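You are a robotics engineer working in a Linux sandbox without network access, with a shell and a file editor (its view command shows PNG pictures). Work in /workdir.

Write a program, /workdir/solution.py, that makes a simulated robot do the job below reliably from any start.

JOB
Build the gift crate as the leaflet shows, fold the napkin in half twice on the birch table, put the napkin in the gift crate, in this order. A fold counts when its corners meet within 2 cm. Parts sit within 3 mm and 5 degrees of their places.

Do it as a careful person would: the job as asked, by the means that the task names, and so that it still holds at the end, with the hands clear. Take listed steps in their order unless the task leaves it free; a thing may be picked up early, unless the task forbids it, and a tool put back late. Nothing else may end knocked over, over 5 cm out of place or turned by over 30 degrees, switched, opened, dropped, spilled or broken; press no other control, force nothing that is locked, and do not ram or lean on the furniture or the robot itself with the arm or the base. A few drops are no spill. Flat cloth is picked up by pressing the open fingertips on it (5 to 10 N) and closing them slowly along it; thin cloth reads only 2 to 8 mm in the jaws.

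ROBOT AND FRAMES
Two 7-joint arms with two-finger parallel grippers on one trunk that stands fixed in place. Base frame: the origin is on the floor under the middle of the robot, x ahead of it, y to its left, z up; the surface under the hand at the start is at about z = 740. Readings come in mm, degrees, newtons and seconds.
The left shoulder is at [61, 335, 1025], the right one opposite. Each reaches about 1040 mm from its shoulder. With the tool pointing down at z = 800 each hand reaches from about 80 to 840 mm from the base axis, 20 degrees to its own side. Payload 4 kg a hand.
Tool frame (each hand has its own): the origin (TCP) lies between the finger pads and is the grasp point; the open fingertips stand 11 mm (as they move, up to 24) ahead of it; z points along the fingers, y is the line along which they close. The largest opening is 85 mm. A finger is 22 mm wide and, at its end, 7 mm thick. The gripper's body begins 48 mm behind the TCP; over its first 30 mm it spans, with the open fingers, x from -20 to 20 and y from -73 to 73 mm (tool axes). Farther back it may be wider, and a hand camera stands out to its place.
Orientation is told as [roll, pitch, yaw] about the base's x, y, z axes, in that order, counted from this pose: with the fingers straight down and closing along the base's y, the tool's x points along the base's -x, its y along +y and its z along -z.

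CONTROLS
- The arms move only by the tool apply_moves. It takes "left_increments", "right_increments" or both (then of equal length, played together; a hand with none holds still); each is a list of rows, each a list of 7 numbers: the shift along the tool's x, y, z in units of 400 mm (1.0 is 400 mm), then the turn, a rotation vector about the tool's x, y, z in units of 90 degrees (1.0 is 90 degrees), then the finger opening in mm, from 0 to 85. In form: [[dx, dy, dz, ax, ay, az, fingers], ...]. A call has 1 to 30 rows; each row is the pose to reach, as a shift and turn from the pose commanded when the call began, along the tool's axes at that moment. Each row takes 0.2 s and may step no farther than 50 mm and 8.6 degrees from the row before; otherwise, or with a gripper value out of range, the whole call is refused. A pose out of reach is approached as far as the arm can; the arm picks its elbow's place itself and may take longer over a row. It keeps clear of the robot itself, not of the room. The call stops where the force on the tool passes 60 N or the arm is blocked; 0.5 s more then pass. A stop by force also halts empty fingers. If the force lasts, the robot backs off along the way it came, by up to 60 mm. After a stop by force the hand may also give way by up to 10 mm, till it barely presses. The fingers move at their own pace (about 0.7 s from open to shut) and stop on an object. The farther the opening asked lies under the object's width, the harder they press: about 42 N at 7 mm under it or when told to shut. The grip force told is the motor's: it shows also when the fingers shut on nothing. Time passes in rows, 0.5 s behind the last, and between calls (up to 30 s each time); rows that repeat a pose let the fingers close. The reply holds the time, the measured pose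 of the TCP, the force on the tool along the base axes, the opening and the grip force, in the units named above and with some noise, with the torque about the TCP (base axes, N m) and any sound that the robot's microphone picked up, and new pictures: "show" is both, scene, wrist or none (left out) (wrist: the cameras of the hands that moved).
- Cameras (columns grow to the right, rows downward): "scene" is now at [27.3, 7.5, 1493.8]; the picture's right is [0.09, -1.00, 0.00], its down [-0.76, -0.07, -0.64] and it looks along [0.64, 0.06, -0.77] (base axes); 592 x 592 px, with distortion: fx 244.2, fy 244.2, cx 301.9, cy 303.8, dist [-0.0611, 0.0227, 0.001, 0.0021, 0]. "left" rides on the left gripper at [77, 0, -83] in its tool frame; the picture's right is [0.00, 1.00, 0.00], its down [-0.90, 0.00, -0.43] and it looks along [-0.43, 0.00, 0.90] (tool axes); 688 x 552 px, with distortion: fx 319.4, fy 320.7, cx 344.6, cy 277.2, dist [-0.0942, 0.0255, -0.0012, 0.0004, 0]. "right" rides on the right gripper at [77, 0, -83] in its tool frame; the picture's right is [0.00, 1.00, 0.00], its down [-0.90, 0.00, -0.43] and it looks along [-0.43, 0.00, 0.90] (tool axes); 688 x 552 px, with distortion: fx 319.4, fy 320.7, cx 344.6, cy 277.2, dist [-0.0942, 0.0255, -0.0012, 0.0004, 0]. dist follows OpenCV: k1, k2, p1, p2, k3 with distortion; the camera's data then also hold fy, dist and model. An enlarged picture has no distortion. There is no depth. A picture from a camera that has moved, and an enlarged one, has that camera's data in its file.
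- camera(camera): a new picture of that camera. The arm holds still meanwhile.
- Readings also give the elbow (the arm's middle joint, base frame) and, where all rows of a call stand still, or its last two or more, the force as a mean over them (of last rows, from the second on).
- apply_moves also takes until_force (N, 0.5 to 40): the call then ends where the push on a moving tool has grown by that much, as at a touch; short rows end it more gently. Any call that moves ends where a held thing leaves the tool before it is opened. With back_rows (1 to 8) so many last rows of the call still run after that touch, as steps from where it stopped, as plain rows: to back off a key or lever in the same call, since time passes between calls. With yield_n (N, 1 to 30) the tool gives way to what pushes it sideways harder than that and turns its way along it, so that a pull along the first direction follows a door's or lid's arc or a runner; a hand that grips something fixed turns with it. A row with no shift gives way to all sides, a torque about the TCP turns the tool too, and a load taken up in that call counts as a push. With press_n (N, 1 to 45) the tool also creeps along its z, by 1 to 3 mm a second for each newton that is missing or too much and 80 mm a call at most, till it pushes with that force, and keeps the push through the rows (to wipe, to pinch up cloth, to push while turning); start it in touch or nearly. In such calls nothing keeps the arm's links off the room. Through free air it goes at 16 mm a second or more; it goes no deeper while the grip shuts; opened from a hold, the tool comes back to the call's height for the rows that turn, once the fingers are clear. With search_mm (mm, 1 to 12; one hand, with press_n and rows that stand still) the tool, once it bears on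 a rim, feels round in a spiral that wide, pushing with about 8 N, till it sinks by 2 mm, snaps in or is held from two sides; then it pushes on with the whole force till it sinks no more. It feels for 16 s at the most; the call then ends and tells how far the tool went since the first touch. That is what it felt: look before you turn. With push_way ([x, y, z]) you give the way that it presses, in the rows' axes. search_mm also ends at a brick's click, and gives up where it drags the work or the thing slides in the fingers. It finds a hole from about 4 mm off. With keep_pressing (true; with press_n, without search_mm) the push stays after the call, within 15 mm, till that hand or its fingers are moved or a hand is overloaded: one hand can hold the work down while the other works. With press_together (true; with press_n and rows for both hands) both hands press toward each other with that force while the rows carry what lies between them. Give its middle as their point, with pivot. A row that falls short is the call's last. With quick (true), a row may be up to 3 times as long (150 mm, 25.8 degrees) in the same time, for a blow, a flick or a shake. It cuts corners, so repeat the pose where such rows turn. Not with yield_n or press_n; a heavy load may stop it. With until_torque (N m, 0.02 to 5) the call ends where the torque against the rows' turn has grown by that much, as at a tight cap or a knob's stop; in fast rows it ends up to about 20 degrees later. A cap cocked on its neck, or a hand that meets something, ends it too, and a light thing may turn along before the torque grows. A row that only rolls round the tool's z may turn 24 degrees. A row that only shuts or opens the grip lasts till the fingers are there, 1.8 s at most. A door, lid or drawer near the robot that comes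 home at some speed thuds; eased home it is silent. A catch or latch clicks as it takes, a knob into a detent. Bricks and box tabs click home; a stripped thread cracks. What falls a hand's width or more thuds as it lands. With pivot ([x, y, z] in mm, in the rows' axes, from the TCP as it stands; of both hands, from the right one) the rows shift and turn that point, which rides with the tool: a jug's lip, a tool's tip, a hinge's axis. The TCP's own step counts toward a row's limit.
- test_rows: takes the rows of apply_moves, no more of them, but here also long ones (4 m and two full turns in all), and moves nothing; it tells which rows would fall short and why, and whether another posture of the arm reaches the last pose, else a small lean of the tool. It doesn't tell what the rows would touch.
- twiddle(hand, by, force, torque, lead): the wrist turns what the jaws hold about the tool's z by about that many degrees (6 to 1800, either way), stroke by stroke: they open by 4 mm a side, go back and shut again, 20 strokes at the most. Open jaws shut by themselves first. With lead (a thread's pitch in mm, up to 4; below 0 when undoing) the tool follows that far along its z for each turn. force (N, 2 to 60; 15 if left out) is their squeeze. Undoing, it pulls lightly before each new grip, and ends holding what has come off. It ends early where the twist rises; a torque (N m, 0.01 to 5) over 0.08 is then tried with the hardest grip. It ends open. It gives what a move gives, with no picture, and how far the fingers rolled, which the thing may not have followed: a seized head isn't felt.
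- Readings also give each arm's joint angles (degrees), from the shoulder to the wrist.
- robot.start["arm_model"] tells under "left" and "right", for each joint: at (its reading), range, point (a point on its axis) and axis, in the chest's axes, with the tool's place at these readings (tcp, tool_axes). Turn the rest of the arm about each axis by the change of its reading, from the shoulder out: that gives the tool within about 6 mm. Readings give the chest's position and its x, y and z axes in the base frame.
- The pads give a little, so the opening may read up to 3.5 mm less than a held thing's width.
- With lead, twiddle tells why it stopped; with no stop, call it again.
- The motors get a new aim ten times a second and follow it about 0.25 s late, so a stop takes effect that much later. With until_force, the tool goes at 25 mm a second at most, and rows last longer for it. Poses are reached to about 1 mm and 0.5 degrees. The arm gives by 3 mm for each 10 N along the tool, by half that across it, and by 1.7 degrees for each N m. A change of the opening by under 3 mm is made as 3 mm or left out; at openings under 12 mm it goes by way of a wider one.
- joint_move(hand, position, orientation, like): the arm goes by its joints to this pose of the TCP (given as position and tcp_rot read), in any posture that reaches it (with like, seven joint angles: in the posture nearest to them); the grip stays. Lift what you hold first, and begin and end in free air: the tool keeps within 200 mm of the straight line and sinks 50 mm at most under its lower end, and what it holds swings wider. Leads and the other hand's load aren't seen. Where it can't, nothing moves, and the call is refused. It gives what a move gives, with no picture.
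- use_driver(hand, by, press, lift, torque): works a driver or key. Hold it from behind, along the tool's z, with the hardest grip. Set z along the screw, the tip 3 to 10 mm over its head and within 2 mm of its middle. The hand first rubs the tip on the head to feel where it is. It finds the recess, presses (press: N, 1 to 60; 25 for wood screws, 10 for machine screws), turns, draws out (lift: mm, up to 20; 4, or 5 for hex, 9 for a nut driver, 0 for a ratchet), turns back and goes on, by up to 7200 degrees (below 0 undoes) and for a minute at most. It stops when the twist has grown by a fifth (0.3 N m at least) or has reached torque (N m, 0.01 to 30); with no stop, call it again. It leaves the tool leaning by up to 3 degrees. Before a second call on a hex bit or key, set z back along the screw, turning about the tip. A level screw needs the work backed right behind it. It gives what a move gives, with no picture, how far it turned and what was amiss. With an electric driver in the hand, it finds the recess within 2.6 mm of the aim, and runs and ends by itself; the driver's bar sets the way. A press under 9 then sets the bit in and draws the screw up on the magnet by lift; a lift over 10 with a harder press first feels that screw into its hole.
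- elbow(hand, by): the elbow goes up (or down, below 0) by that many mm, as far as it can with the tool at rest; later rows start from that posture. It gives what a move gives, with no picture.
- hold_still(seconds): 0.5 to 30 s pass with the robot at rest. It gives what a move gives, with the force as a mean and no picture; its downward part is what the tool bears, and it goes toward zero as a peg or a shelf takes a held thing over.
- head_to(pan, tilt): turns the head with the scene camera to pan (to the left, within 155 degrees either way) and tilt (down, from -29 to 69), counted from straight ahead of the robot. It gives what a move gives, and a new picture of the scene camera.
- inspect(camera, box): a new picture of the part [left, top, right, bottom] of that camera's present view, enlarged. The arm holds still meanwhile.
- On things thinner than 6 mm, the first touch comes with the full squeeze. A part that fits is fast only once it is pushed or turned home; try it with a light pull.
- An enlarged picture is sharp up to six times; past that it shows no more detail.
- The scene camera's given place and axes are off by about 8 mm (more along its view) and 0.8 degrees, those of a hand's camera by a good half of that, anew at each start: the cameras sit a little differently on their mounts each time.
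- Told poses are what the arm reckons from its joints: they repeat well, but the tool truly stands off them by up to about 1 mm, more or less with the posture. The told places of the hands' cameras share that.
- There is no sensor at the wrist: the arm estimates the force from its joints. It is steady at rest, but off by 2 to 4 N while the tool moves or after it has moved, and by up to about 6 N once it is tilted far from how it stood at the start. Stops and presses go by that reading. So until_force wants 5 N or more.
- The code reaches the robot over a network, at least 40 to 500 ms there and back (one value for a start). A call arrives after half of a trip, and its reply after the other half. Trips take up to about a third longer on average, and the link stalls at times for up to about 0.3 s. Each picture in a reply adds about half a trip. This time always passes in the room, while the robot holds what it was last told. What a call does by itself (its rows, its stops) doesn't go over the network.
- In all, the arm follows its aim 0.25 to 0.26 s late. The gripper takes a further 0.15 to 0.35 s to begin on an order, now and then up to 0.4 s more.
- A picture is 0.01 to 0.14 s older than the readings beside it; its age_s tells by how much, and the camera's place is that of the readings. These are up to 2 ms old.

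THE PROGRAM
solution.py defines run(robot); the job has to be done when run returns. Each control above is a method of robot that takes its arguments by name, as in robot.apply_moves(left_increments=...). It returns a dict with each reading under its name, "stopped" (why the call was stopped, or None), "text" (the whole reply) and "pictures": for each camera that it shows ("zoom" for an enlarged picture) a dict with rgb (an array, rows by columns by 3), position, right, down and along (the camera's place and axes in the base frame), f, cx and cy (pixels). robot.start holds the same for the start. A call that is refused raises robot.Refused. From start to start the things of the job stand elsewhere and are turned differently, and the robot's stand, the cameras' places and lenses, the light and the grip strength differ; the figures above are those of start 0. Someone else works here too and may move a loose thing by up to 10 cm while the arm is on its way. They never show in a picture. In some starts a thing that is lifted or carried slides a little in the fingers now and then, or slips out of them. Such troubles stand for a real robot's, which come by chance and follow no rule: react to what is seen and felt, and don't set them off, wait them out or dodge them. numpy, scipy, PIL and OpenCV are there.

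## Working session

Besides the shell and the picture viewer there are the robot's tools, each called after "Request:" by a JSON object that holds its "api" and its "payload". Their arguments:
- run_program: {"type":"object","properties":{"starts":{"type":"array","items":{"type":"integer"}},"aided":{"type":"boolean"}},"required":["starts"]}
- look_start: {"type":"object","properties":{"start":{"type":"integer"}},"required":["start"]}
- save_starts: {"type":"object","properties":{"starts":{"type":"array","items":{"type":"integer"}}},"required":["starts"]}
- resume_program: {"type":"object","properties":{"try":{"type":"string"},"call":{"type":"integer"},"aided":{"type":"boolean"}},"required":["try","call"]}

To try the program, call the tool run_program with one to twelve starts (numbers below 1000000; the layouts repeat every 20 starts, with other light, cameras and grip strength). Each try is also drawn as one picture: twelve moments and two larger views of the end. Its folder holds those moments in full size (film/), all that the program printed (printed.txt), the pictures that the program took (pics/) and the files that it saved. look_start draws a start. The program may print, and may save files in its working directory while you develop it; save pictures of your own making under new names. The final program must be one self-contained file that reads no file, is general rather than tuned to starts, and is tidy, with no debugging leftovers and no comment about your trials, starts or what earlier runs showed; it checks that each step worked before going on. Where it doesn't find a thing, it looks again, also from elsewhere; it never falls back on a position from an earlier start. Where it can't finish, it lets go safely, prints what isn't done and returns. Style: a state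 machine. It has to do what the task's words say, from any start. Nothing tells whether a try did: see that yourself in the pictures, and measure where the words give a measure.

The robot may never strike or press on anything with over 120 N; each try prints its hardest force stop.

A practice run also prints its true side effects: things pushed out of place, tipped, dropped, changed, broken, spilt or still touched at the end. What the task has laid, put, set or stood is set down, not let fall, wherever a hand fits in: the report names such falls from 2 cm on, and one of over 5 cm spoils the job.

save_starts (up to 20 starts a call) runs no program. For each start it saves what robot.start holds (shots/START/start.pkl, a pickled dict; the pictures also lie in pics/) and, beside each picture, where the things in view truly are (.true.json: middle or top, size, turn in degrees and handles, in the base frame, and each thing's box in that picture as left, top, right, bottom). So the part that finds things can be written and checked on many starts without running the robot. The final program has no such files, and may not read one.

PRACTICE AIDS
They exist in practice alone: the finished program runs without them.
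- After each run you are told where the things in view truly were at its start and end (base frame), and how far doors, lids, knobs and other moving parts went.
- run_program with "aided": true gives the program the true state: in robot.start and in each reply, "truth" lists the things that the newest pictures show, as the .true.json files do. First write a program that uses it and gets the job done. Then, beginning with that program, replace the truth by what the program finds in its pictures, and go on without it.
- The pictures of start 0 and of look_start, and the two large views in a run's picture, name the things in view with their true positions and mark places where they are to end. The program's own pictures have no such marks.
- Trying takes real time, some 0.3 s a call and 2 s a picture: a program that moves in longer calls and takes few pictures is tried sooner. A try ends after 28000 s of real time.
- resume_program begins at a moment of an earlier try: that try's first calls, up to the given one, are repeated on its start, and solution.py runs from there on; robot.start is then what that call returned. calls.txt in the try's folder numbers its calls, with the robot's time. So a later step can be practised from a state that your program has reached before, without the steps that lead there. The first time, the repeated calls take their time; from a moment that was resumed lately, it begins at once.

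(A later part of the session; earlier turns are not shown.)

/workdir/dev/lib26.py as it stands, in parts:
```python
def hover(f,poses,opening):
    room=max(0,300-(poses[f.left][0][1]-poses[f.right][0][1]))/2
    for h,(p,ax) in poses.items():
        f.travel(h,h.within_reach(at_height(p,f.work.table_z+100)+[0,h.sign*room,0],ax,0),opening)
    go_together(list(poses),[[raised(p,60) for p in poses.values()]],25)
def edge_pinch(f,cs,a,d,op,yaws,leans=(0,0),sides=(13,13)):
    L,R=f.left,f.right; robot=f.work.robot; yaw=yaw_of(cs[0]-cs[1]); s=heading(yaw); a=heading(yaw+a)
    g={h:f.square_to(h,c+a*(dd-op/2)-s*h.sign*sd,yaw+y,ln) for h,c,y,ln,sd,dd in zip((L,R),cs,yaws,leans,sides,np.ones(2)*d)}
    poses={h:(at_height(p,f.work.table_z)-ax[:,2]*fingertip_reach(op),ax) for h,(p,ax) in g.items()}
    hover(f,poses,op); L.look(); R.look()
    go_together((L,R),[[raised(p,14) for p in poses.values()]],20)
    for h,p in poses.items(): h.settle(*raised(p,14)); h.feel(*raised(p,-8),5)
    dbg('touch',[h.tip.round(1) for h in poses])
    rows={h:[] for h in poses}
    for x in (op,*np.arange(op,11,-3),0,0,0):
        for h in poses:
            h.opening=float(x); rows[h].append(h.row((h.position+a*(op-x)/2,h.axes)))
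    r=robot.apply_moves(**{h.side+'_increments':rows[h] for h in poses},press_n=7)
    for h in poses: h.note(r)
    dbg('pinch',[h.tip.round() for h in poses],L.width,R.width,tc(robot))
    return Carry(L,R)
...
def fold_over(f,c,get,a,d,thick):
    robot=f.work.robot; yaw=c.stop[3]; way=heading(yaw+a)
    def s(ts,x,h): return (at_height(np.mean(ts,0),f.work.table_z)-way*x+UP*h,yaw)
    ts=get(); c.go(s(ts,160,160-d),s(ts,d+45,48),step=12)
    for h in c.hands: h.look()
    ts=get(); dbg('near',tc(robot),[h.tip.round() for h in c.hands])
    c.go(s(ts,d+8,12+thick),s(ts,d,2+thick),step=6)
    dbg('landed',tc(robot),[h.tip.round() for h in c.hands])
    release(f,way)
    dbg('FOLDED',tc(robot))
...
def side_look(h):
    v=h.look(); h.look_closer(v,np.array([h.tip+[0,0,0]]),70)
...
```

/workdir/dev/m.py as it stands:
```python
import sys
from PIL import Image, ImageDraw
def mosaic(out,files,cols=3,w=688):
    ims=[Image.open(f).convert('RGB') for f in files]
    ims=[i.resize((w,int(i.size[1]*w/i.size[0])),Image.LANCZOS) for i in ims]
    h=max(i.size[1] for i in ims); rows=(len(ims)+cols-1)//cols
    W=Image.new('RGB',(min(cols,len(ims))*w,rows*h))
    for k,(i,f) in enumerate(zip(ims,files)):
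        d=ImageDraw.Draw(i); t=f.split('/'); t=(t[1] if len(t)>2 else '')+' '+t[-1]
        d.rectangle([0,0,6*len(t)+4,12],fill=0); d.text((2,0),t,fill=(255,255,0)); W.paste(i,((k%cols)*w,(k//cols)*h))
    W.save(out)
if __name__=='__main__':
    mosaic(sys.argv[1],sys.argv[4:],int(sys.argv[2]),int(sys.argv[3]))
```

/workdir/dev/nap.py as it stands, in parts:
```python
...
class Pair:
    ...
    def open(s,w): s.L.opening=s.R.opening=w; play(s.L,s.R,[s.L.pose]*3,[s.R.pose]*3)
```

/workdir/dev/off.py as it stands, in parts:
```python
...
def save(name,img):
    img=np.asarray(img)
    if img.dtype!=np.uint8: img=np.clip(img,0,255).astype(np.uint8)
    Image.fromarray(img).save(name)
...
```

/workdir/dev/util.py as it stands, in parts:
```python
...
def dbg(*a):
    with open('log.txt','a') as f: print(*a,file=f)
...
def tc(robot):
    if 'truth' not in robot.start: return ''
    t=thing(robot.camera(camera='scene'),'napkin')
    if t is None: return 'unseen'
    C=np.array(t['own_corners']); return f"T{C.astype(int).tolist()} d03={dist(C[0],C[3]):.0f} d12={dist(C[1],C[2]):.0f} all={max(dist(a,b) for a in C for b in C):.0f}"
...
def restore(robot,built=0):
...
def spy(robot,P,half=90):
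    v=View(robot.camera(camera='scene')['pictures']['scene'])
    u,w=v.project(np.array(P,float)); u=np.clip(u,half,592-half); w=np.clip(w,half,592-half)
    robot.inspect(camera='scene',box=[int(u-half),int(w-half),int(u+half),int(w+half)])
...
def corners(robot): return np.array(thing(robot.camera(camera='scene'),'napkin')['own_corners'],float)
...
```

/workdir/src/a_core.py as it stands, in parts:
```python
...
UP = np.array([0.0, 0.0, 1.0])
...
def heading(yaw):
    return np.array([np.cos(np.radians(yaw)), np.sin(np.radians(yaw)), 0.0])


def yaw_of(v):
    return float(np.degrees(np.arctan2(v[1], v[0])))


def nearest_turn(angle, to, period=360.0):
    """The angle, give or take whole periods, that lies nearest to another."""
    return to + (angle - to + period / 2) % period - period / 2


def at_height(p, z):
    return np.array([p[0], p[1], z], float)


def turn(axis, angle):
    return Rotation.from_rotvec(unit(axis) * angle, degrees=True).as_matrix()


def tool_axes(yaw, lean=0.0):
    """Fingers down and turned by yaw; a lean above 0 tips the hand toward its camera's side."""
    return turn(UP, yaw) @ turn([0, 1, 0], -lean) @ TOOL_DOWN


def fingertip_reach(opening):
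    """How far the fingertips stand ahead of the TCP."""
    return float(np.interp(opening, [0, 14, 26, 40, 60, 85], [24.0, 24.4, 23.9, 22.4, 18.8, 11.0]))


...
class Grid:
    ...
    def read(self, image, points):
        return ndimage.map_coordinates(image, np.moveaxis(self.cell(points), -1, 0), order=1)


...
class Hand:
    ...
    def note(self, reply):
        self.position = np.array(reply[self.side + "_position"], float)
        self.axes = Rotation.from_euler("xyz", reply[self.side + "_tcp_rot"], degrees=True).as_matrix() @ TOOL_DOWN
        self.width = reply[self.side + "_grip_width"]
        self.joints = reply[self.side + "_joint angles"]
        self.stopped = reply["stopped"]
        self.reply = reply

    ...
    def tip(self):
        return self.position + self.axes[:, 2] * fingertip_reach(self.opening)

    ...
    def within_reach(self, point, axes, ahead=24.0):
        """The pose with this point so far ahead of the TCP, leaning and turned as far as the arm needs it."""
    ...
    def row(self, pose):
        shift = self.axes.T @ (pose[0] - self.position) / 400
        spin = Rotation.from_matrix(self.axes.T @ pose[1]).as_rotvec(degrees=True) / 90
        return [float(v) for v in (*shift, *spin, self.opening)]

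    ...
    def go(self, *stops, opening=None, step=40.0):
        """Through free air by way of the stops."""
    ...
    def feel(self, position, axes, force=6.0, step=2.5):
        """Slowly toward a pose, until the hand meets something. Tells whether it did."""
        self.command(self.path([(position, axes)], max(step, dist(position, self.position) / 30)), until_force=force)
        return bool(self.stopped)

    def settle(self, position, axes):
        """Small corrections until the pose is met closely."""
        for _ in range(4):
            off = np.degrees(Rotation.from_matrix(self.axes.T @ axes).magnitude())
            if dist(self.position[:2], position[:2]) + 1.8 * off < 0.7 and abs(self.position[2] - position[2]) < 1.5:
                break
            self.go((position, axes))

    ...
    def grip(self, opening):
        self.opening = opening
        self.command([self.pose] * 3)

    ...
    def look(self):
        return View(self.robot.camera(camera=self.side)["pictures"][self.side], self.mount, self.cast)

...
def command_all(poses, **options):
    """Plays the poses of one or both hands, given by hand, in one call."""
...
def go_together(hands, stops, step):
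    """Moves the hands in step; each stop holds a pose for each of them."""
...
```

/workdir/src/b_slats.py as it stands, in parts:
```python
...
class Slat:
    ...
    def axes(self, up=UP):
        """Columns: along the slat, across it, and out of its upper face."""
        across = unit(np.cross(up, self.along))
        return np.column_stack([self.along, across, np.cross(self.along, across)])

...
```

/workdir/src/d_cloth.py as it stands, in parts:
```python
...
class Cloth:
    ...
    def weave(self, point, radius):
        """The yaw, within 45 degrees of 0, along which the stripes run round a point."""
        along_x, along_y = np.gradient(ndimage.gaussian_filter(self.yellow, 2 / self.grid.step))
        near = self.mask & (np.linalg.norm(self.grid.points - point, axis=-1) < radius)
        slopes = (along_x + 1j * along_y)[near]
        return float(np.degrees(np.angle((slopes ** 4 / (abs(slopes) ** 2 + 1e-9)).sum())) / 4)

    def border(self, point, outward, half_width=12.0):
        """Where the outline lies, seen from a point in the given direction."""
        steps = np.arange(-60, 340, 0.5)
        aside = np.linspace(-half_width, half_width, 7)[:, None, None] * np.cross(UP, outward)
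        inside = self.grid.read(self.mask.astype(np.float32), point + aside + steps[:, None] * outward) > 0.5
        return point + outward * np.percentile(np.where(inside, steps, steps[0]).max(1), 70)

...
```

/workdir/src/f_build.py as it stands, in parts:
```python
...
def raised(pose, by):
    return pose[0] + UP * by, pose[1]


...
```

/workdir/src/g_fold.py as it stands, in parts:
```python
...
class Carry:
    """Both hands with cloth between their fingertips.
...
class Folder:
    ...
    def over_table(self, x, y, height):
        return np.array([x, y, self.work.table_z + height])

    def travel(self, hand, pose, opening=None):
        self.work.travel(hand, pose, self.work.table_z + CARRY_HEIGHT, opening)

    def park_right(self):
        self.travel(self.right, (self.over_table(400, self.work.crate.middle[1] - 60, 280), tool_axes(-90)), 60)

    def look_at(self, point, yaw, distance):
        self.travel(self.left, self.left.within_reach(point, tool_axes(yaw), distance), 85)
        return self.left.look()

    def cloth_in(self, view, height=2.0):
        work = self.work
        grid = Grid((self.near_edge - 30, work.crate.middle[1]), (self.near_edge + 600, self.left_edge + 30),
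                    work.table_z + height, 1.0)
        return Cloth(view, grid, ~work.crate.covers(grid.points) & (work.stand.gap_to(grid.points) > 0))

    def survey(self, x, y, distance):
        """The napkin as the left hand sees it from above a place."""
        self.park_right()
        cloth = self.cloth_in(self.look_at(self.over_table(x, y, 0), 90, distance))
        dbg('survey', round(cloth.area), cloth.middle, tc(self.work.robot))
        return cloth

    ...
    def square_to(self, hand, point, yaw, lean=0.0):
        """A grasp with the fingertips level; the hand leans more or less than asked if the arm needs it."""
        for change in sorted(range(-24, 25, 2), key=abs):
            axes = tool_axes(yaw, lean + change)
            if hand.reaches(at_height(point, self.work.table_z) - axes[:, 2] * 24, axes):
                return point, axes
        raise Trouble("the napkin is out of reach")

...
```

View /workdir/v/a.png

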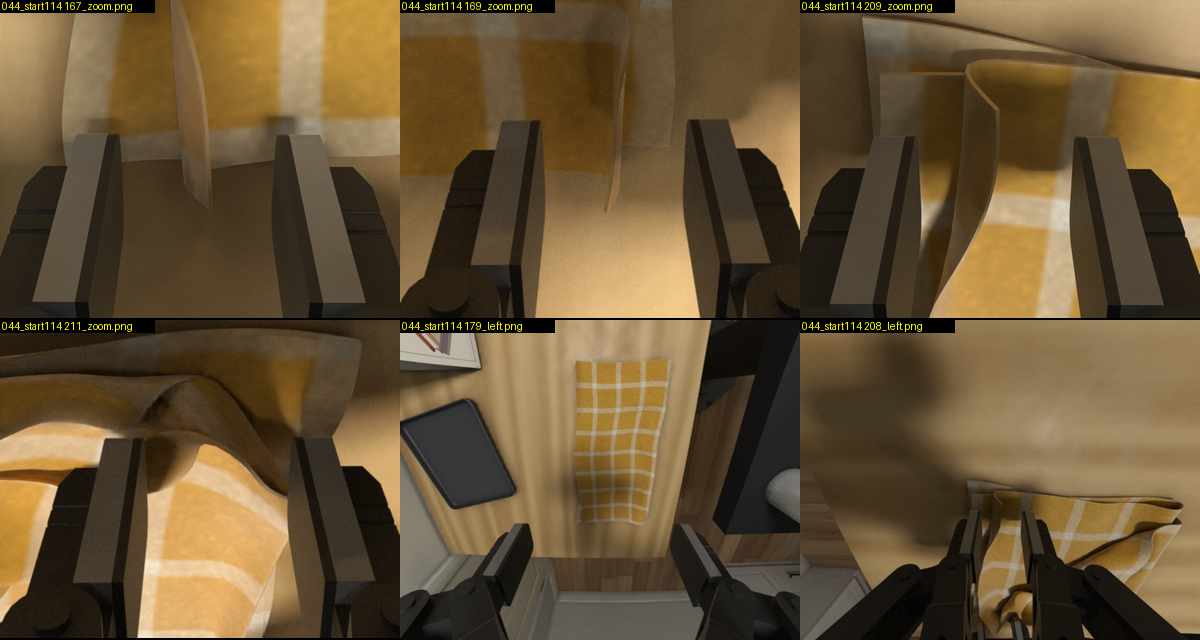

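```bash
cd /workdir && python3 - <<'F'
from PIL import Image
import glob
d='runs/044_start114/pics/'
a=Image.open(d+'179_left.png').crop((280,50,490,360)).resize((420,620),Image.LANCZOS)
fs=sorted(glob.glob(d+'*left.png')); print(fs)
b=Image.open(fs[5]).resize((773,620),Image.LANCZOS)
W=Image.new('RGB',(1193,620)); W.paste(a,(0,0)); W.paste(b,(420,0)); W.save('v/a.png')
F
grep -n "" runs/044_start114/calls.txt | sed -n '96,200p' | awk '{printf "%s:%s ", $1, $4}' | sed 's/apply_moves/m/g; s/camera/c/g; s/[0-9]*:\([0-9]*\):/\1/g'
```

```text
['runs/044_start114/pics/128_left.png', 'runs/044_start114/pics/154_left.png', 'runs/044_start114/pics/158_left.png', 'runs/044_start114/pics/166_left.png', 'runs/044_start114/pics/179_left.png', 'runs/044_start114/pics/184_left.png', 'runs/044_start114/pics/200_left.png', 'runs/044_start114/pics/208_left.png']
96c 97c 98c 99m 100m 101m 102c 103c 104m 105m 106m 107m 108m 109m 110m 111m 112m 113c 114m 115m 116m 117m 118c 119m 120m 121c 122m 123c 124m 125c 126c 127c 128c 129m 130c 131c 132c 133c 134m 135c 136m 137c 138c 139inspect 140c 141inspect 142m 143m 144m 145c 146m 147c 148c 149m 150m 151c 152c 153m 154m 155m 156c 157c 158m 159m 160m 161m 162m 163m 164m 165m 166m 167c 168m 169c 170m 171c 172c 173c 174c 175m 176c 177m 178c 179c 180inspect 181c 182inspect 183m 184m 185m 186c 187m 
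```

View /workdir/v/a.png

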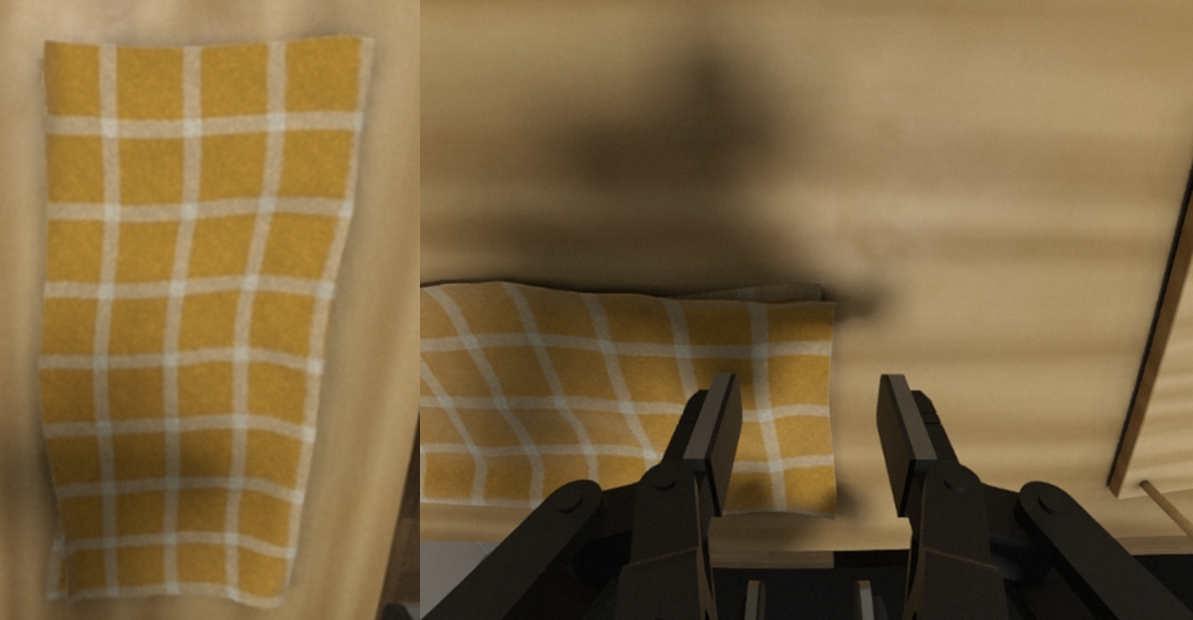

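```bash
cd /workdir && cat >> dev/lib26.py <<'F'
def edge_pinch(f,cs,a,d,op,yaws,leans=(0,0),sides=(13,13),tilt=0):
    L,R=f.left,f.right; robot=f.work.robot; yaw=yaw_of(cs[0]-cs[1]); s=heading(yaw); a=heading(yaw+a)
    g={h:f.square_to(h,c+a*(d-op/2)-s*h.sign*sd,yaw+y,ln) for h,c,y,ln,sd in zip((L,R),cs,yaws,leans,sides)}
    g={h:(p,turn(np.cross(a,UP),tilt)@ax) for h,(p,ax) in g.items()}
    poses={h:(at_height(p,f.work.table_z)-ax[:,2]*fingertip_reach(op),ax) for h,(p,ax) in g.items()}
    hover(f,poses,op); L.look(); R.look()
    go_together((L,R),[[raised(p,16) for p in poses.values()]],20)
    for h,p in poses.items(): h.settle(*raised(p,16)); h.feel(*raised(p,-8),5)
    dbg('touch',[h.tip.round(1) for h in poses])
    rows={h:[] for h in poses}
    for x in (op,*np.arange(op,11,-3),0,0,0):
        for h in poses:
            h.opening=float(x); rows[h].append(h.row((h.position+a*(op-x)/2,h.axes)))
    r=robot.apply_moves(**{h.side+'_increments':rows[h] for h in poses},press_n=7)
    for h in poses: h.note(r)
    dbg('pinch',[h.tip.round() for h in poses],L.width,R.width,tc(robot))
    return Carry(L,R)
def release(f,out,op=26):
    H=(f.left,f.right); rows={h:[] for h in H}; robot=f.work.robot; T={h:(h.tip,h.axes) for h in H}
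    def P(h,m,z): return h.within_reach(T[h][0]+out*m+UP*(z+h.opening/2*abs(T[h][1][2,1])),T[h][1])
    for x,m,z in [(12,4,0),(op,op/2,0),(op,op/2,0),(op,op/2,0),(op,op/2,6),(op,op/2,12),(op,op/2,12)]:
        for h in H: h.opening=float(x); rows[h].append(h.row(P(h,m,z)))
    r=robot.apply_moves(**{h.side+'_increments':rows[h] for h in H})
    for h in H: h.note(r)
    dbg('opened',tc(robot))
    go_together(H,[[P(h,op/2+12,10) for h in H],[P(h,op/2+22,4) for h in H]],4)
    for h in H: h.feel(h.position+out*3-UP*14,h.axes,5)
    dbg('pressed',tc(robot),[h.tip.round() for h in H])
    go_together(H,[[P(h,op/2+22,70) for h in H]],10)
def fold2(f,d=28,inset=45,tilt=4):
    robot=f.work.robot; C=corners(robot); i=np.argsort(C[:,1])
    cloth=f.survey(f.near_edge + 170, f.lane - 30, 270)
    n=C[i[:2]].mean(0); n[1]=C[i[:2],1].max(); yaw=yaw_of(C[i[2:]].mean(0)-C[i[:2]].mean(0)); a=heading(yaw); out=heading(yaw+90)
    far=cloth.border(n+a*25,out); dbg('end',n,far)
    c=edge_pinch(f,np.array([n,n+out*((far-n)@out)]),90,d,46,(180,0),(6,16),(inset,13),tilt)
    span=c.span
    def get():
        m=corners(robot)[i[2:]].mean(0)+out*inset; return np.array([m,m+out*span])
    c.go((c.middle+UP*25+a*15,),step=10)
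    fold_over(f,c,get,90,d-3,4)
def carry(f,d=30):
    robot=f.work.robot; w=f.work; cloth=f.survey(f.near_edge + 170, f.lane + 30, 240)
    yaw=cloth.weave(cloth.middle,100); a,s=heading(yaw),heading(yaw+90)
    e=cloth.border(cloth.middle,-s,40); cs=np.array([cloth.border(e+s*25,a)-s*25,cloth.border(e+s*25,-a)-s*25]); dbg('crease',cs)
    c=edge_pinch(f,cs,90,d,50,(180,0),(0,16),(15,15),4)
    c.go((c.middle+UP*40+s*10,),(c.middle+UP*150+s*50,),step=12); dbg('hang',tc(robot),[h.width for h in c.hands])
    cy=nearest_turn(w.crate.yaw,0,90); way=heading(cy-90)
    def stop(x,h): return (w.crate.middle+way*x+UP*h,cy)
    c.go((at_height(c.middle,w.table_z+215),),stop(-70,200),step=20); dbg('over',tc(robot)); spy(robot,c.middle-UP*100)
    c.go(stop(-80,140),stop(-70,118),stop(45,25),stop(52,8),step=10); dbg('down',tc(robot),w.crate.middle)
    H=c.hands
    for h in H: h.opening=24
    command_all({h:[h.pose]*3 for h in H}); go_together(H,[[raised(h.pose,90) for h in H]],12)
    dbg('IN',tc(robot))
    f.park_right(); f.look_at(w.crate.middle,0,200)
F
(cat dev/lib26.py; cat <<'F'
def run(robot):
    w,f=restore(robot)
    fold2(f)
    carry(f)
F
) > dev/e27.py; bash dev/mk e27 031_start114,031_start117,031_start101
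```

```text
(no output)
```

Request:
{"api": "resume_program", "payload": {"try": "044_start114", "call": 147, "aided": true}}

```text
start 114: the program ran to its end; ended at 460 s after 80 calls; force stops 0; side effects: none; picture: runs/045_start114/film.png
truly, at the start (base frame, mm): gift crate middle [502.0, -185.0, 770.0], turned -80.0 degrees; purple slat middle [348.0, -468.0, 752.0], turned -90.0 degrees; purple slat middle [384.0, -470.0, 752.0], turned -90.0 degrees; orange slat middle [561.0, -468.0, 752.0], turned -90.0 degrees; orange slat middle [597.0, -470.0, 752.0], turned -90.0 degrees; purple slat middle [419.0, -472.0, 752.0], turned -90.0 degrees; purple slat middle [455.0, -468.0, 752.0], turned -90.0 degrees; orange slat middle [733.0, -479.0, 744.0], turned -98.0 degrees; orange slat middle [668.0, -468.0, 752.0], turned -90.0 degrees; purple slat middle [490.0, -470.0, 752.0], turned -90.0 degrees; purple slat middle [526.0, -472.0, 752.0], turned -90.0 degrees; napkin middle [757.0, 267.0, 759.0], its own corners [[659.0, 336.0, 745.0], [704.0, 160.0, 756.0], [855.0, 194.0, 745.0], [815.0, 371.0, 745.0]], 30% lying open; birch table top [598.0, -50.0, 740.0], turned -90.0 degrees; gift crate top [502.0, -185.0, 751.0], turned -80.0 degrees; slat board middle [508.0, -470.0, 744.0], turned -90.0 degrees; crate leaflet middle [766.0, -105.0, 873.0], turned -91.0 degrees
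truly, at the end (base frame, mm): gift crate middle [502.0, -185.0, 770.0], turned -80.0 degrees; purple slat middle [348.0, -468.0, 752.0], turned -90.0 degrees; purple slat middle [384.0, -470.0, 752.0], turned -90.0 degrees; orange slat middle [561.0, -468.0, 752.0], turned -90.0 degrees; orange slat middle [597.0, -470.0, 752.0], turned -90.0 degrees; purple slat middle [419.0, -472.0, 752.0], turned -90.0 degrees; purple slat middle [455.0, -468.0, 752.0], turned -90.0 degrees; orange slat middle [733.0, -479.0, 744.0], turned -98.0 degrees; orange slat middle [668.0, -468.0, 752.0], turned -90.0 degrees; purple slat middle [490.0, -470.0, 752.0], turned -90.0 degrees; purple slat middle [526.0, -472.0, 752.0], turned -90.0 degrees; napkin middle [506.0, -187.0, 756.0], its own corners [[574.0, -92.0, 754.0], [566.0, -119.0, 757.0], [563.0, -105.0, 763.0], [555.0, -87.0, 759.0]], 26% lying open; birch table top [598.0, -50.0, 740.0], turned -90.0 degrees; gift crate top [502.0, -185.0, 751.0], turned -80.0 degrees; crate leaflet middle [766.0, -105.0, 873.0], turned -91.0 degrees; slat board middle [508.0, -470.0, 744.0], turned -90.0 degrees
```

```bash
cd /workdir && bash dev/rl 45;  python3 dev/m.py v/a.png 3 450 $(ls runs/045_start114/pics/*zoom*.png) $(ls runs/045_start114/pics/*left.png | tail -5)
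```

```text
## runs/045_start114
survey 44817 [444.75 254.13 742] T[[530,421,743],[517,107,741],[513,101,752],[515,418,755]] d03=19 d12=13 all=321
end [515. 107. 746.5] [365.04 135.57 746.5 ]
touch [[469.9,112.8,743.4],[378.2,114.7,744.9]]
pinch [[471,135,742],[381,139,744]] 1.5 2.9 T[[530,421,743],[510,128,748],[498,135,761],[514,418,755]] d03=20 d12=19 all=294
near T[[532,417,742],[396,251,762],[512,363,787],[517,415,755]] d03=20 d12=163 all=216 [[474,350,788],[384,353,788]]
landed T[[535,416,742],[394,283,768],[512,389,758],[524,414,750]] d03=14 d12=159 all=196 [[478,391,746],[389,395,747]]
opened T[[536,417,742],[392,286,766],[516,402,753],[524,415,751]] d03=15 d12=170 all=196
pressed T[[536,418,743],[392,288,767],[517,403,750],[525,416,750]] d03=13 d12=171 all=195 [[479,427,744],[391,432,750]]
FOLDED T[[536,418,742],[392,287,766],[516,403,752],[525,416,750]] d03=14 d12=170 all=196
survey 22149 [437.76 346.55 742] T[[536,418,742],[392,287,766],[516,403,752],[525,416,750]] d03=14 d12=170 all=196
crease [[502.83 263.79 742]
 [339.13 289.42 742]]
touch [[488.7,270.9,742.3],[354.1,291.5,744.9]]
pinch [[494,295,742],[361,317,743]] 10.4 2.5 T[[542,420,742],[402,299,776],[523,405,752],[530,419,750]] d03=14 d12=163 all=188
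hang T[[519,372,742],[510,366,789],[511,366,772],[505,379,746]] d03=16 d12=17 all=48 [10.4,2.5]
over T[[575,-105,793],[558,-84,849],[562,-89,832],[553,-100,796]] d03=23 d12=18 all=62
down T[[574,-92,754],[566,-119,757],[564,-105,763],[555,-87,759]] d03=20 d12=15 all=34 [ 502. -185. 751]
IN T[[574,-92,754],[566,-119,757],[563,-105,763],[555,-87,759]] d03=20 d12=16 all=34
```

View /workdir/v/a.png

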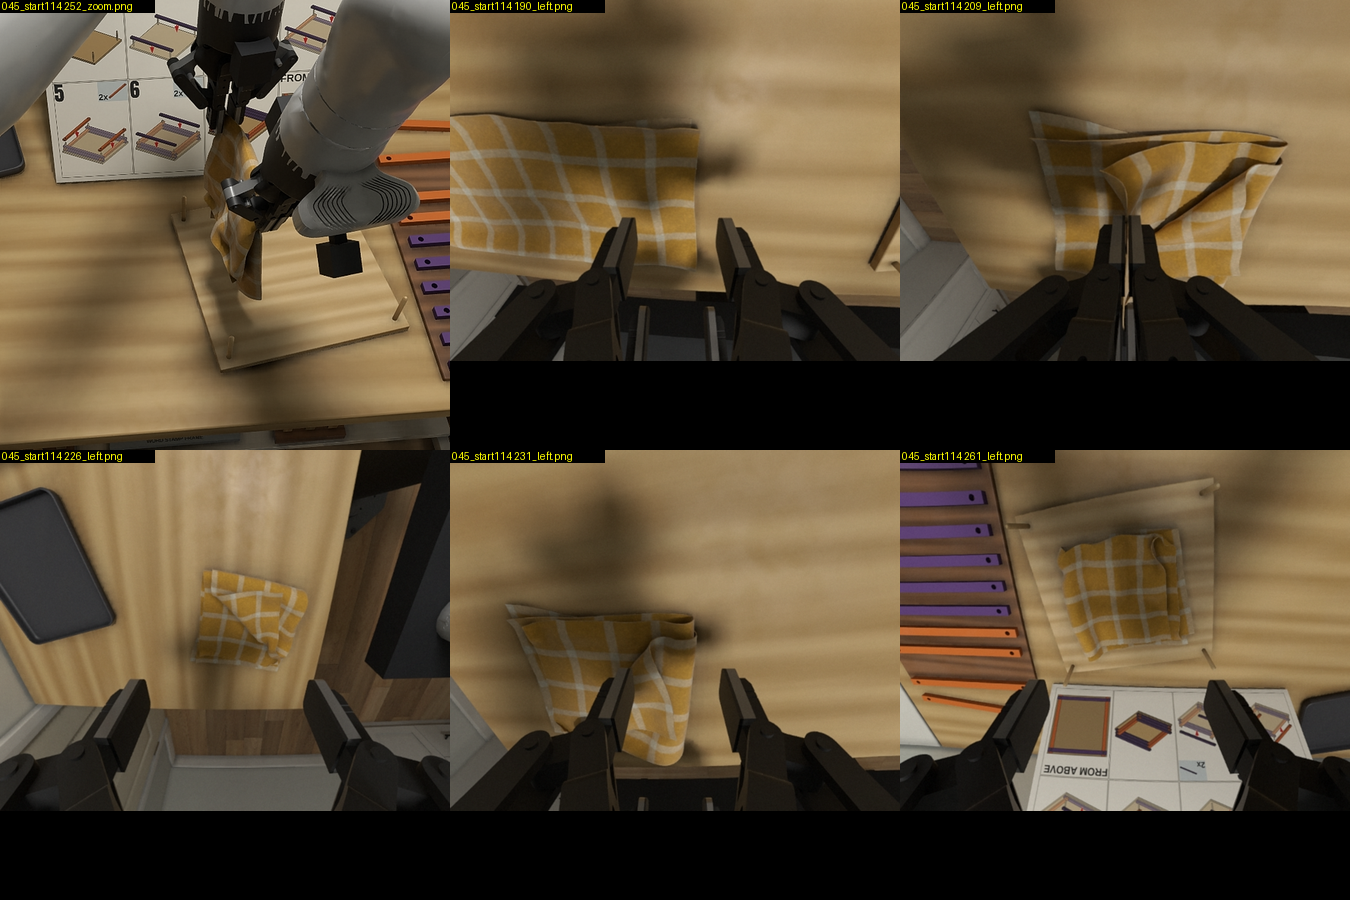

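```bash
cd /workdir && python3 - <<'F'
s=open('dev/lib26.py').read()
s=s.replace("def fold2(f,d=28,inset=45,tilt=4):","def fold2(f,d=44,inset=40,tilt=0,op=38):").replace("90,d,46,(180,0),(6,16),(inset,13),tilt)","90,d,op,(180,0),(6,16),(inset,16),tilt)").replace("fold_over(f,c,get,90,d-3,4)","fold_over(f,c,get,90,d-2,4)")
s=s.replace("def carry(f,d=30):","def carry(f,d=46):").replace("c=edge_pinch(f,cs,90,d,50,(180,0),(0,16),(15,15),4)","c=edge_pinch(f,cs,90,d,40,(180,0),(0,16),(17,17),0)")
s=s.replace("c.go(stop(-80,140),stop(-70,118),stop(45,25),stop(52,8),step=10)","c.go(stop(-80,130),stop(-70,105),stop(30,25),stop(42,8),step=10)")
s=s.replace("go_together(H,[[P(h,op/2+12,10) for h in H],[P(h,op/2+22,4) for h in H]],4)","go_together(H,[[P(h,op/2+far/2,12) for h in H],[P(h,op/2+far,4) for h in H]],4)").replace("P(h,op/2+22,70)","P(h,op/2+far,70)").replace("def release(f,out,op=26):","def release(f,out,op=26,far=22):").replace("release(f,way)","release(f,way,26,d-4)")
open('dev/lib26.py','w').write(s)
F
(cat dev/lib26.py; cat <<'F'
def run(robot):
    w,f=restore(robot)
    fold2(f)
    carry(f)
F
) > dev/e27.py; bash dev/mk e27 031_start114,031_start117,031_start101
```

```text
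(no output)
```

Request:
{"api": "resume_program", "payload": {"try": "044_start114", "call": 147, "aided": true}}

```text
start 114: the program ran to its end; ended at 460 s after 80 calls; force stops 0; side effects: none; picture: runs/046_start114/film.png
truly, at the start (base frame, mm): gift crate middle [502.0, -185.0, 770.0], turned -80.0 degrees; purple slat middle [348.0, -468.0, 752.0], turned -90.0 degrees; purple slat middle [384.0, -470.0, 752.0], turned -90.0 degrees; orange slat middle [561.0, -468.0, 752.0], turned -90.0 degrees; orange slat middle [597.0, -470.0, 752.0], turned -90.0 degrees; purple slat middle [419.0, -472.0, 752.0], turned -90.0 degrees; purple slat middle [455.0, -468.0, 752.0], turned -90.0 degrees; orange slat middle [733.0, -479.0, 744.0], turned -98.0 degrees; orange slat middle [668.0, -468.0, 752.0], turned -90.0 degrees; purple slat middle [490.0, -470.0, 752.0], turned -90.0 degrees; purple slat middle [526.0, -472.0, 752.0], turned -90.0 degrees; napkin middle [757.0, 267.0, 759.0], its own corners [[659.0, 336.0, 745.0], [704.0, 160.0, 756.0], [855.0, 194.0, 745.0], [815.0, 371.0, 745.0]], 30% lying open; birch table top [598.0, -50.0, 740.0], turned -90.0 degrees; gift crate top [502.0, -185.0, 751.0], turned -80.0 degrees; slat board middle [508.0, -470.0, 744.0], turned -90.0 degrees; crate leaflet middle [766.0, -105.0, 873.0], turned -91.0 degrees
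truly, at the end (base frame, mm): gift crate middle [502.0, -185.0, 770.0], turned -80.0 degrees; purple slat middle [348.0, -468.0, 752.0], turned -90.0 degrees; purple slat middle [384.0, -470.0, 752.0], turned -90.0 degrees; orange slat middle [561.0, -468.0, 752.0], turned -90.0 degrees; orange slat middle [597.0, -470.0, 752.0], turned -90.0 degrees; purple slat middle [419.0, -472.0, 752.0], turned -90.0 degrees; purple slat middle [455.0, -468.0, 752.0], turned -90.0 degrees; orange slat middle [733.0, -479.0, 744.0], turned -98.0 degrees; orange slat middle [668.0, -468.0, 752.0], turned -90.0 degrees; purple slat middle [490.0, -470.0, 752.0], turned -90.0 degrees; purple slat middle [526.0, -472.0, 752.0], turned -90.0 degrees; napkin middle [507.0, -180.0, 762.0], its own corners [[558.0, -102.0, 752.0], [569.0, -119.0, 765.0], [560.0, -108.0, 753.0], [590.0, -114.0, 762.0]], 22% lying open; birch table top [598.0, -50.0, 740.0], turned -90.0 degrees; gift crate top [502.0, -185.0, 751.0], turned -80.0 degrees; crate leaflet middle [766.0, -105.0, 873.0], turned -91.0 degrees; slat board middle [508.0, -470.0, 744.0], turned -90.0 degrees
```

```bash
cd /workdir && bash dev/rl 46;  python3 dev/m.py v/a.png 4 400 $(ls runs/046_start114/pics/*left.png | tail -4)
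```

```text
## runs/046_start114
survey 44773 [444.6 254.12 742] T[[530,421,743],[517,107,741],[513,101,752],[515,418,755]] d03=19 d12=13 all=321
end [515. 107. 746.5] [365.04 135.57 746.5 ]
touch [[475.9,132.1,742.7],[382.1,135,744.7]]
pinch [[476,149,743],[385,154,744]] 4.8 3.2 T[[529,419,743],[517,134,741],[494,127,746],[515,413,756]] d03=20 d12=25 all=294
near T[[531,421,742],[520,320,778],[494,311,790],[517,415,756]] d03=21 d12=30 all=126 [[478,332,788],[387,337,787]]
landed T[[533,424,742],[523,361,747],[500,353,751],[520,418,755]] d03=19 d12=25 all=79 [[482,375,748],[391,381,749]]
opened T[[533,426,742],[522,363,751],[497,366,761],[521,420,754]] d03=18 d12=27 all=73
pressed T[[533,427,742],[521,364,752],[498,368,762],[521,421,753]] d03=17 d12=25 all=71 [[484,428,742],[394,433,750]]
FOLDED T[[533,427,742],[521,364,752],[498,368,761],[522,420,753]] d03=17 d12=25 all=71
survey 19166 [445.38 347.52 742] T[[533,427,742],[521,364,752],[498,368,761],[522,420,753]] d03=17 d12=25 all=71
crease [[523.16 278.63 742]
 [363.15 283.89 742]]
touch [[506.8,304.6,743.5],[380.6,309.4,744.8]]
pinch [[509,323,743],[384,330,745]] 4.8 2.5 T[[540,427,742],[523,354,758],[504,369,765],[528,421,754]] d03=18 d12=25 all=77
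hang T[[540,397,743],[517,398,801],[511,384,785],[538,362,789]] d03=58 d12=22 all=62 [4,2.5]
over T[[552,-103,770],[558,-82,863],[553,-98,846],[584,-118,851]] d03=88 d12=24 all=96
down T[[557,-102,752],[568,-123,765],[559,-111,753],[590,-117,762]] d03=38 d12=19 all=38 [ 502. -185. 751]
IN T[[558,-102,752],[569,-119,765],[560,-108,753],[590,-114,762]] d03=36 d12=19 all=36
```

View /workdir/v/a.png

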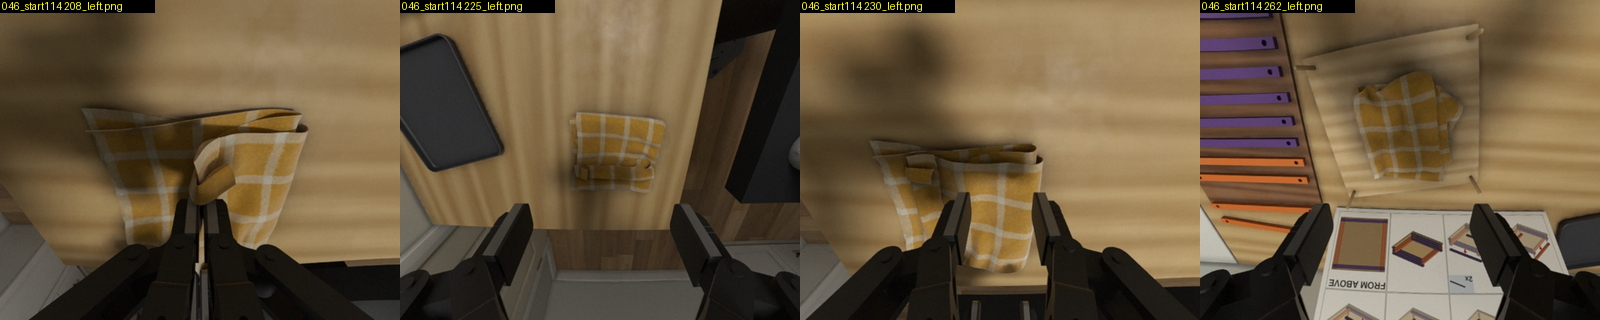

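```bash
cd /workdir && (cat dev/lib26.py; cat <<'F'
def one(f,h,e,a,yaw,d,op,tilt,press):
    robot=f.work.robot; ax=turn(np.cross(a,UP),tilt)@tool_axes(yaw); p=(at_height(e+a*(d-op/2),f.work.table_z)-ax[:,2]*fingertip_reach(op),ax)
    f.travel(h,raised(p,50),op); h.go(raised(p,12),step=20); h.settle(*raised(p,12)); h.feel(*raised(p,-8),5); z0=h.tip[2]
    rows=[]
    for x in (op,op,op,op): rows.append(h.row(h.pose))
    h.note(robot.apply_moves(**{h.side+'_increments':rows},press_n=press)); z1=h.tip[2]; m=h.reply[h.side+'_moment']; t1=np.degrees(np.arcsin(h.axes[:,2]@a)); rows=[]
    for x in (op,*np.arange(op,11,-3),0,0,0):
        h.opening=float(x); rows.append(h.row((h.position+a*(op-x)/2,h.axes)))
    h.note(robot.apply_moves(**{h.side+'_increments':rows},press_n=press)); w=h.width; F=h.reply[h.side+'_ft_force']; z2=h.tip[2]; q=h.pose
    h.go(raised(q,14),step=6); side_look(h)
    dbg('tilt',tilt,'press',press,'z',round(z0,1),round(z1,1),round(z2,1),'tilt',round(t1,2),'M',m,'F',F,'w',w,h.width)
    h.go(raised(q,3),step=6); h.grip(40); h.go(raised(q,50))
def run(robot):
    w,f=restore(robot); f.park_right()
    for y,tilt,press in ((175,0,7),(235,2.5,7),(295,2.5,18),(355,5,18)):
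        cloth=f.cloth_in(f.look_at(f.over_table(500,y,0),90,150))
        e=cloth.border(f.over_table(450,y,2),heading(0),8); dbg(e)
        one(f,f.left,e,heading(180),90,30,46,tilt,press)
    cloth=f.cloth_in(f.look_at(f.over_table(460,400,0),90,150)); e=cloth.border(f.over_table(440,350,2),heading(90),8)
    one(f,f.left,e+[0,7,0],heading(-90),180,30,46,1.5,25)
    cloth=f.cloth_in(f.look_at(f.over_table(460,120,0),90,150)); e=cloth.border(f.over_table(440,170,2),heading(-90),8)
    one(f,f.left,e,heading(90),180,30,46,0,25)
F
) > dev/e27.py; bash dev/mk e27 031_start114,031_start117,031_start101
```

```text
(no output)
```

Request:
{"api": "resume_program", "payload": {"try": "044_start114", "call": 147, "aided": true}}

```text
start 114: the program crashed; ended at 434 s after 75 calls; force stops 0; side effects: gift napkin is still touched; picture: runs/047_start114/film.png
truly, at the start (base frame, mm): gift crate middle [502.0, -185.0, 770.0], turned -80.0 degrees; purple slat middle [348.0, -468.0, 752.0], turned -90.0 degrees; purple slat middle [384.0, -470.0, 752.0], turned -90.0 degrees; orange slat middle [561.0, -468.0, 752.0], turned -90.0 degrees; orange slat middle [597.0, -470.0, 752.0], turned -90.0 degrees; purple slat middle [419.0, -472.0, 752.0], turned -90.0 degrees; purple slat middle [455.0, -468.0, 752.0], turned -90.0 degrees; orange slat middle [733.0, -479.0, 744.0], turned -98.0 degrees; orange slat middle [668.0, -468.0, 752.0], turned -90.0 degrees; purple slat middle [490.0, -470.0, 752.0], turned -90.0 degrees; purple slat middle [526.0, -472.0, 752.0], turned -90.0 degrees; napkin middle [757.0, 267.0, 759.0], its own corners [[659.0, 336.0, 745.0], [704.0, 160.0, 756.0], [855.0, 194.0, 745.0], [815.0, 371.0, 745.0]],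 30% lying open; birch table top [598.0, -50.0, 740.0], turned -90.0 degrees; gift crate top [502.0, -185.0, 751.0], turned -80.0 degrees; slat board middle [508.0, -470.0, 744.0], turned -90.0 degrees; crate leaflet middle [766.0, -105.0, 873.0], turned -91.0 degrees
truly, at the end (base frame, mm): gift crate middle [502.0, -185.0, 770.0], turned -80.0 degrees; purple slat middle [348.0, -468.0, 752.0], turned -90.0 degrees; purple slat middle [384.0, -470.0, 752.0], turned -90.0 degrees; orange slat middle [561.0, -468.0, 752.0], turned -90.0 degrees; orange slat middle [597.0, -470.0, 752.0], turned -90.0 degrees; purple slat middle [419.0, -472.0, 752.0], turned -90.0 degrees; purple slat middle [455.0, -468.0, 752.0], turned -90.0 degrees; orange slat middle [733.0, -479.0, 744.0], turned -98.0 degrees; orange slat middle [668.0, -468.0, 752.0], turned -90.0 degrees; purple slat middle [490.0, -470.0, 752.0], turned -90.0 degrees; purple slat middle [526.0, -472.0, 752.0], turned -90.0 degrees; napkin middle [451.0, 251.0, 745.0], its own corners [[501.0, 415.0, 742.0], [533.0, 115.0, 741.0], [519.0, 107.0, 754.0], [513.0, 397.0, 757.0]], 44% lying open; birch table top [598.0, -50.0, 740.0], turned -90.0 degrees; gift crate top [502.0, -185.0, 751.0], turned -80.0 degrees; napkin tray middle [756.0, 266.0, 748.0], turned -76.0 degrees; slat board middle [508.0, -470.0, 744.0], turned -90.0 degrees
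Traceback (most recent call last):
  File "solution.py", line 1835, in run
    one(f,f.left,e+[0,7,0],heading(-90),180,30,46,1.5,25)
    ~~~^^^^^^^^^^^^^^^^^^^^^^^^^^^^^^^^^^^^^^^^^^^^^^^^^^
  File "solution.py", line 1825, in one
    h.go(raised(q,14),step=6); side_look(h)
    ~~~~^^^^^^^^^^^^^^^^^^^^^
  File "solution.py", line 287, in go
    raise Interrupted("the arm fell short")
<run_path>.Interrupted: the arm fell short
```

```bash
cd /workdir && bash dev/rl 47;  python3 dev/m.py v/a.png 3 430 $(ls runs/047_start114/pics/*zoom.png)
```

```text
## runs/047_start114
[514.2 175. 742]
tilt 0 press 7 z 741.8 741.4 741.6 tilt 0.2 M [0,0.32,-0.08] F [2.3,0,6.8] w 2.1 2.1
[521. 235. 742]
tilt 2.5 press 7 z 741.2 740.9 741.6 tilt 1.8 M [-0.04,0.01,-0.05] F [1.6,-0.6,7.5] w 1.5 1.5
[523. 295. 742]
tilt 2.5 press 18 z 741.5 740.4 741.4 tilt 2.2 M [0.02,0.27,0.02] F [5.2,-2.1,17.6] w 4.8 1.5
[525. 355. 742]
tilt 5 press 18 z 742.9 739.7 741.4 tilt 4 M [-0.07,-0.07,-0.01] F [5.2,-1.3,17.3] w 3.2 1.5
  File "solution.py", line 287, in go
    raise Interrupted("the arm fell short")
<run_path>.Interrupted: the arm fell short
```

View /workdir/v/a.png

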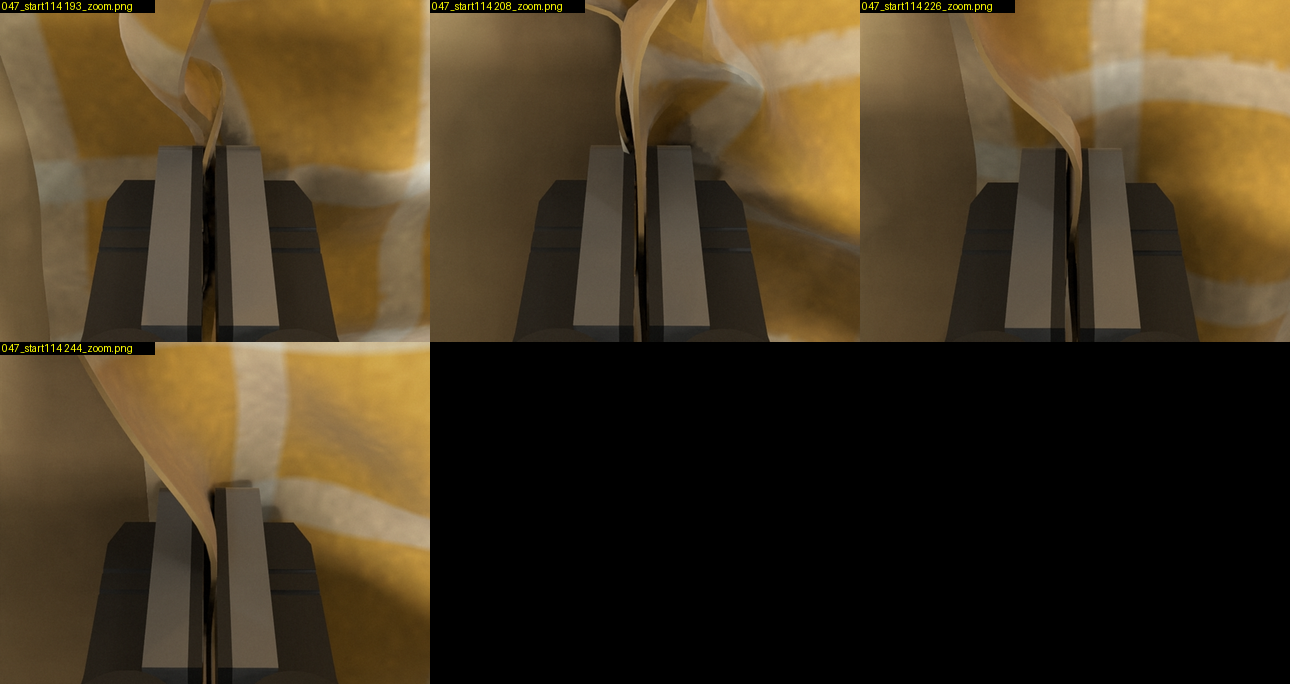

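```bash
cd /workdir && for d in runs/03[0-4]_*; do if grep -q "fold_twice" $d/log.txt; then echo "## $d"; sed -n '/fold_twice/,$p' $d/log.txt | sed 's/array//g; s/  */ /g; s/\.0\b//g; s/, /,/g; s/\. *\([],]\)/\1/g; s/[()]//g' | grep -E "^(survey|pinch|hang|laid)" | cut -c1-170; fi; done | head -60
```

```text
## runs/031_start101
survey 41247 [386.33 346.07 741.9 ] T[[296,507,746],[313,191,744],[399,195,741],[471,500,741]] d03=175 d12=86 all=347
## runs/031_start114
survey 44715 [484.25 257.92 742.01] T[[407,439,742],[392,122,741],[419,98,741],[405,417,741]] d03=22 d12=36 all=341
pinch [3.2,4.4] T[[408,420,743],[393,147,741],[422,118,741],[411,403,740]] d03=18 d12=41 all=302
hang T[[392,268,781],[418,259,792],[448,256,766],[400,268,793]] d03=14 d12=40 all=59 [[534.5 ,256.92,929.7 ],[431.83,267.58,926.56]]
hang T[[436,161,788],[432,185,795],[434,216,769],[431,170,798]] d03=14 d12=41 all=58 [[423.2 ,311.08,929.9 ],[422.44,202.2 ,930]]
laid T[[407,154,742],[423,182,741],[393,214,741],[419,164,741]] d03=16 d12=44 all=62
survey 25376 [483.46 260.02 742.01] T[[407,154,742],[423,182,741],[393,214,741],[420,164,741]] d03=16 d12=44 all=62
## runs/031_start117
survey 41992 [386.41 299.54 742.13] T[[293,468,747],[310,151,743],[328,145,741],[324,466,741]] d03=32 d12=19 all=325
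```

```bash
cd /workdir && (cat dev/lib26.py; cat <<'F'
def release(f,out,op=26,far=22):
    H=(f.left,f.right); rows={h:[] for h in H}; robot=f.work.robot; T={h:(h.tip,h.axes) for h in H}
    def P(h,m,z): return h.within_reach(T[h][0]+out*m+UP*(z+h.opening/2*abs(T[h][1][2,1])),T[h][1])
    side_look(f.left)
    for x,m,z in [(12,4,0),(op,op/2,0),(op,op/2,0),(op,op/2,0),(op,op/2-4,3),(op,op/2-8,6),(op,op/2-8,6)]:
        for h in H: h.opening=float(x); rows[h].append(h.row(P(h,m,z)))
    r=robot.apply_moves(**{h.side+'_increments':rows[h] for h in H})
    for h in H: h.note(r)
    dbg('opened',tc(robot)); side_look(f.left)
    go_together(H,[[P(h,op/2+far/2,8) for h in H],[P(h,op/2+far,4) for h in H]],4)
    for h in H: h.feel(h.position+out*3-UP*14,h.axes,5)
    dbg('pressed',tc(robot),[h.tip.round() for h in H]); side_look(f.left)
    go_together(H,[[P(h,op/2+far,70) for h in H]],10)
def run(robot):
    w,f=restore(robot)
    fold2(f,28,34,0,25)
    f.survey(f.near_edge + 170, f.lane + 60, 200)
F
) > dev/e27.py; bash dev/mk e27 031_start114,031_start117,031_start101
```

```text
(no output)
```

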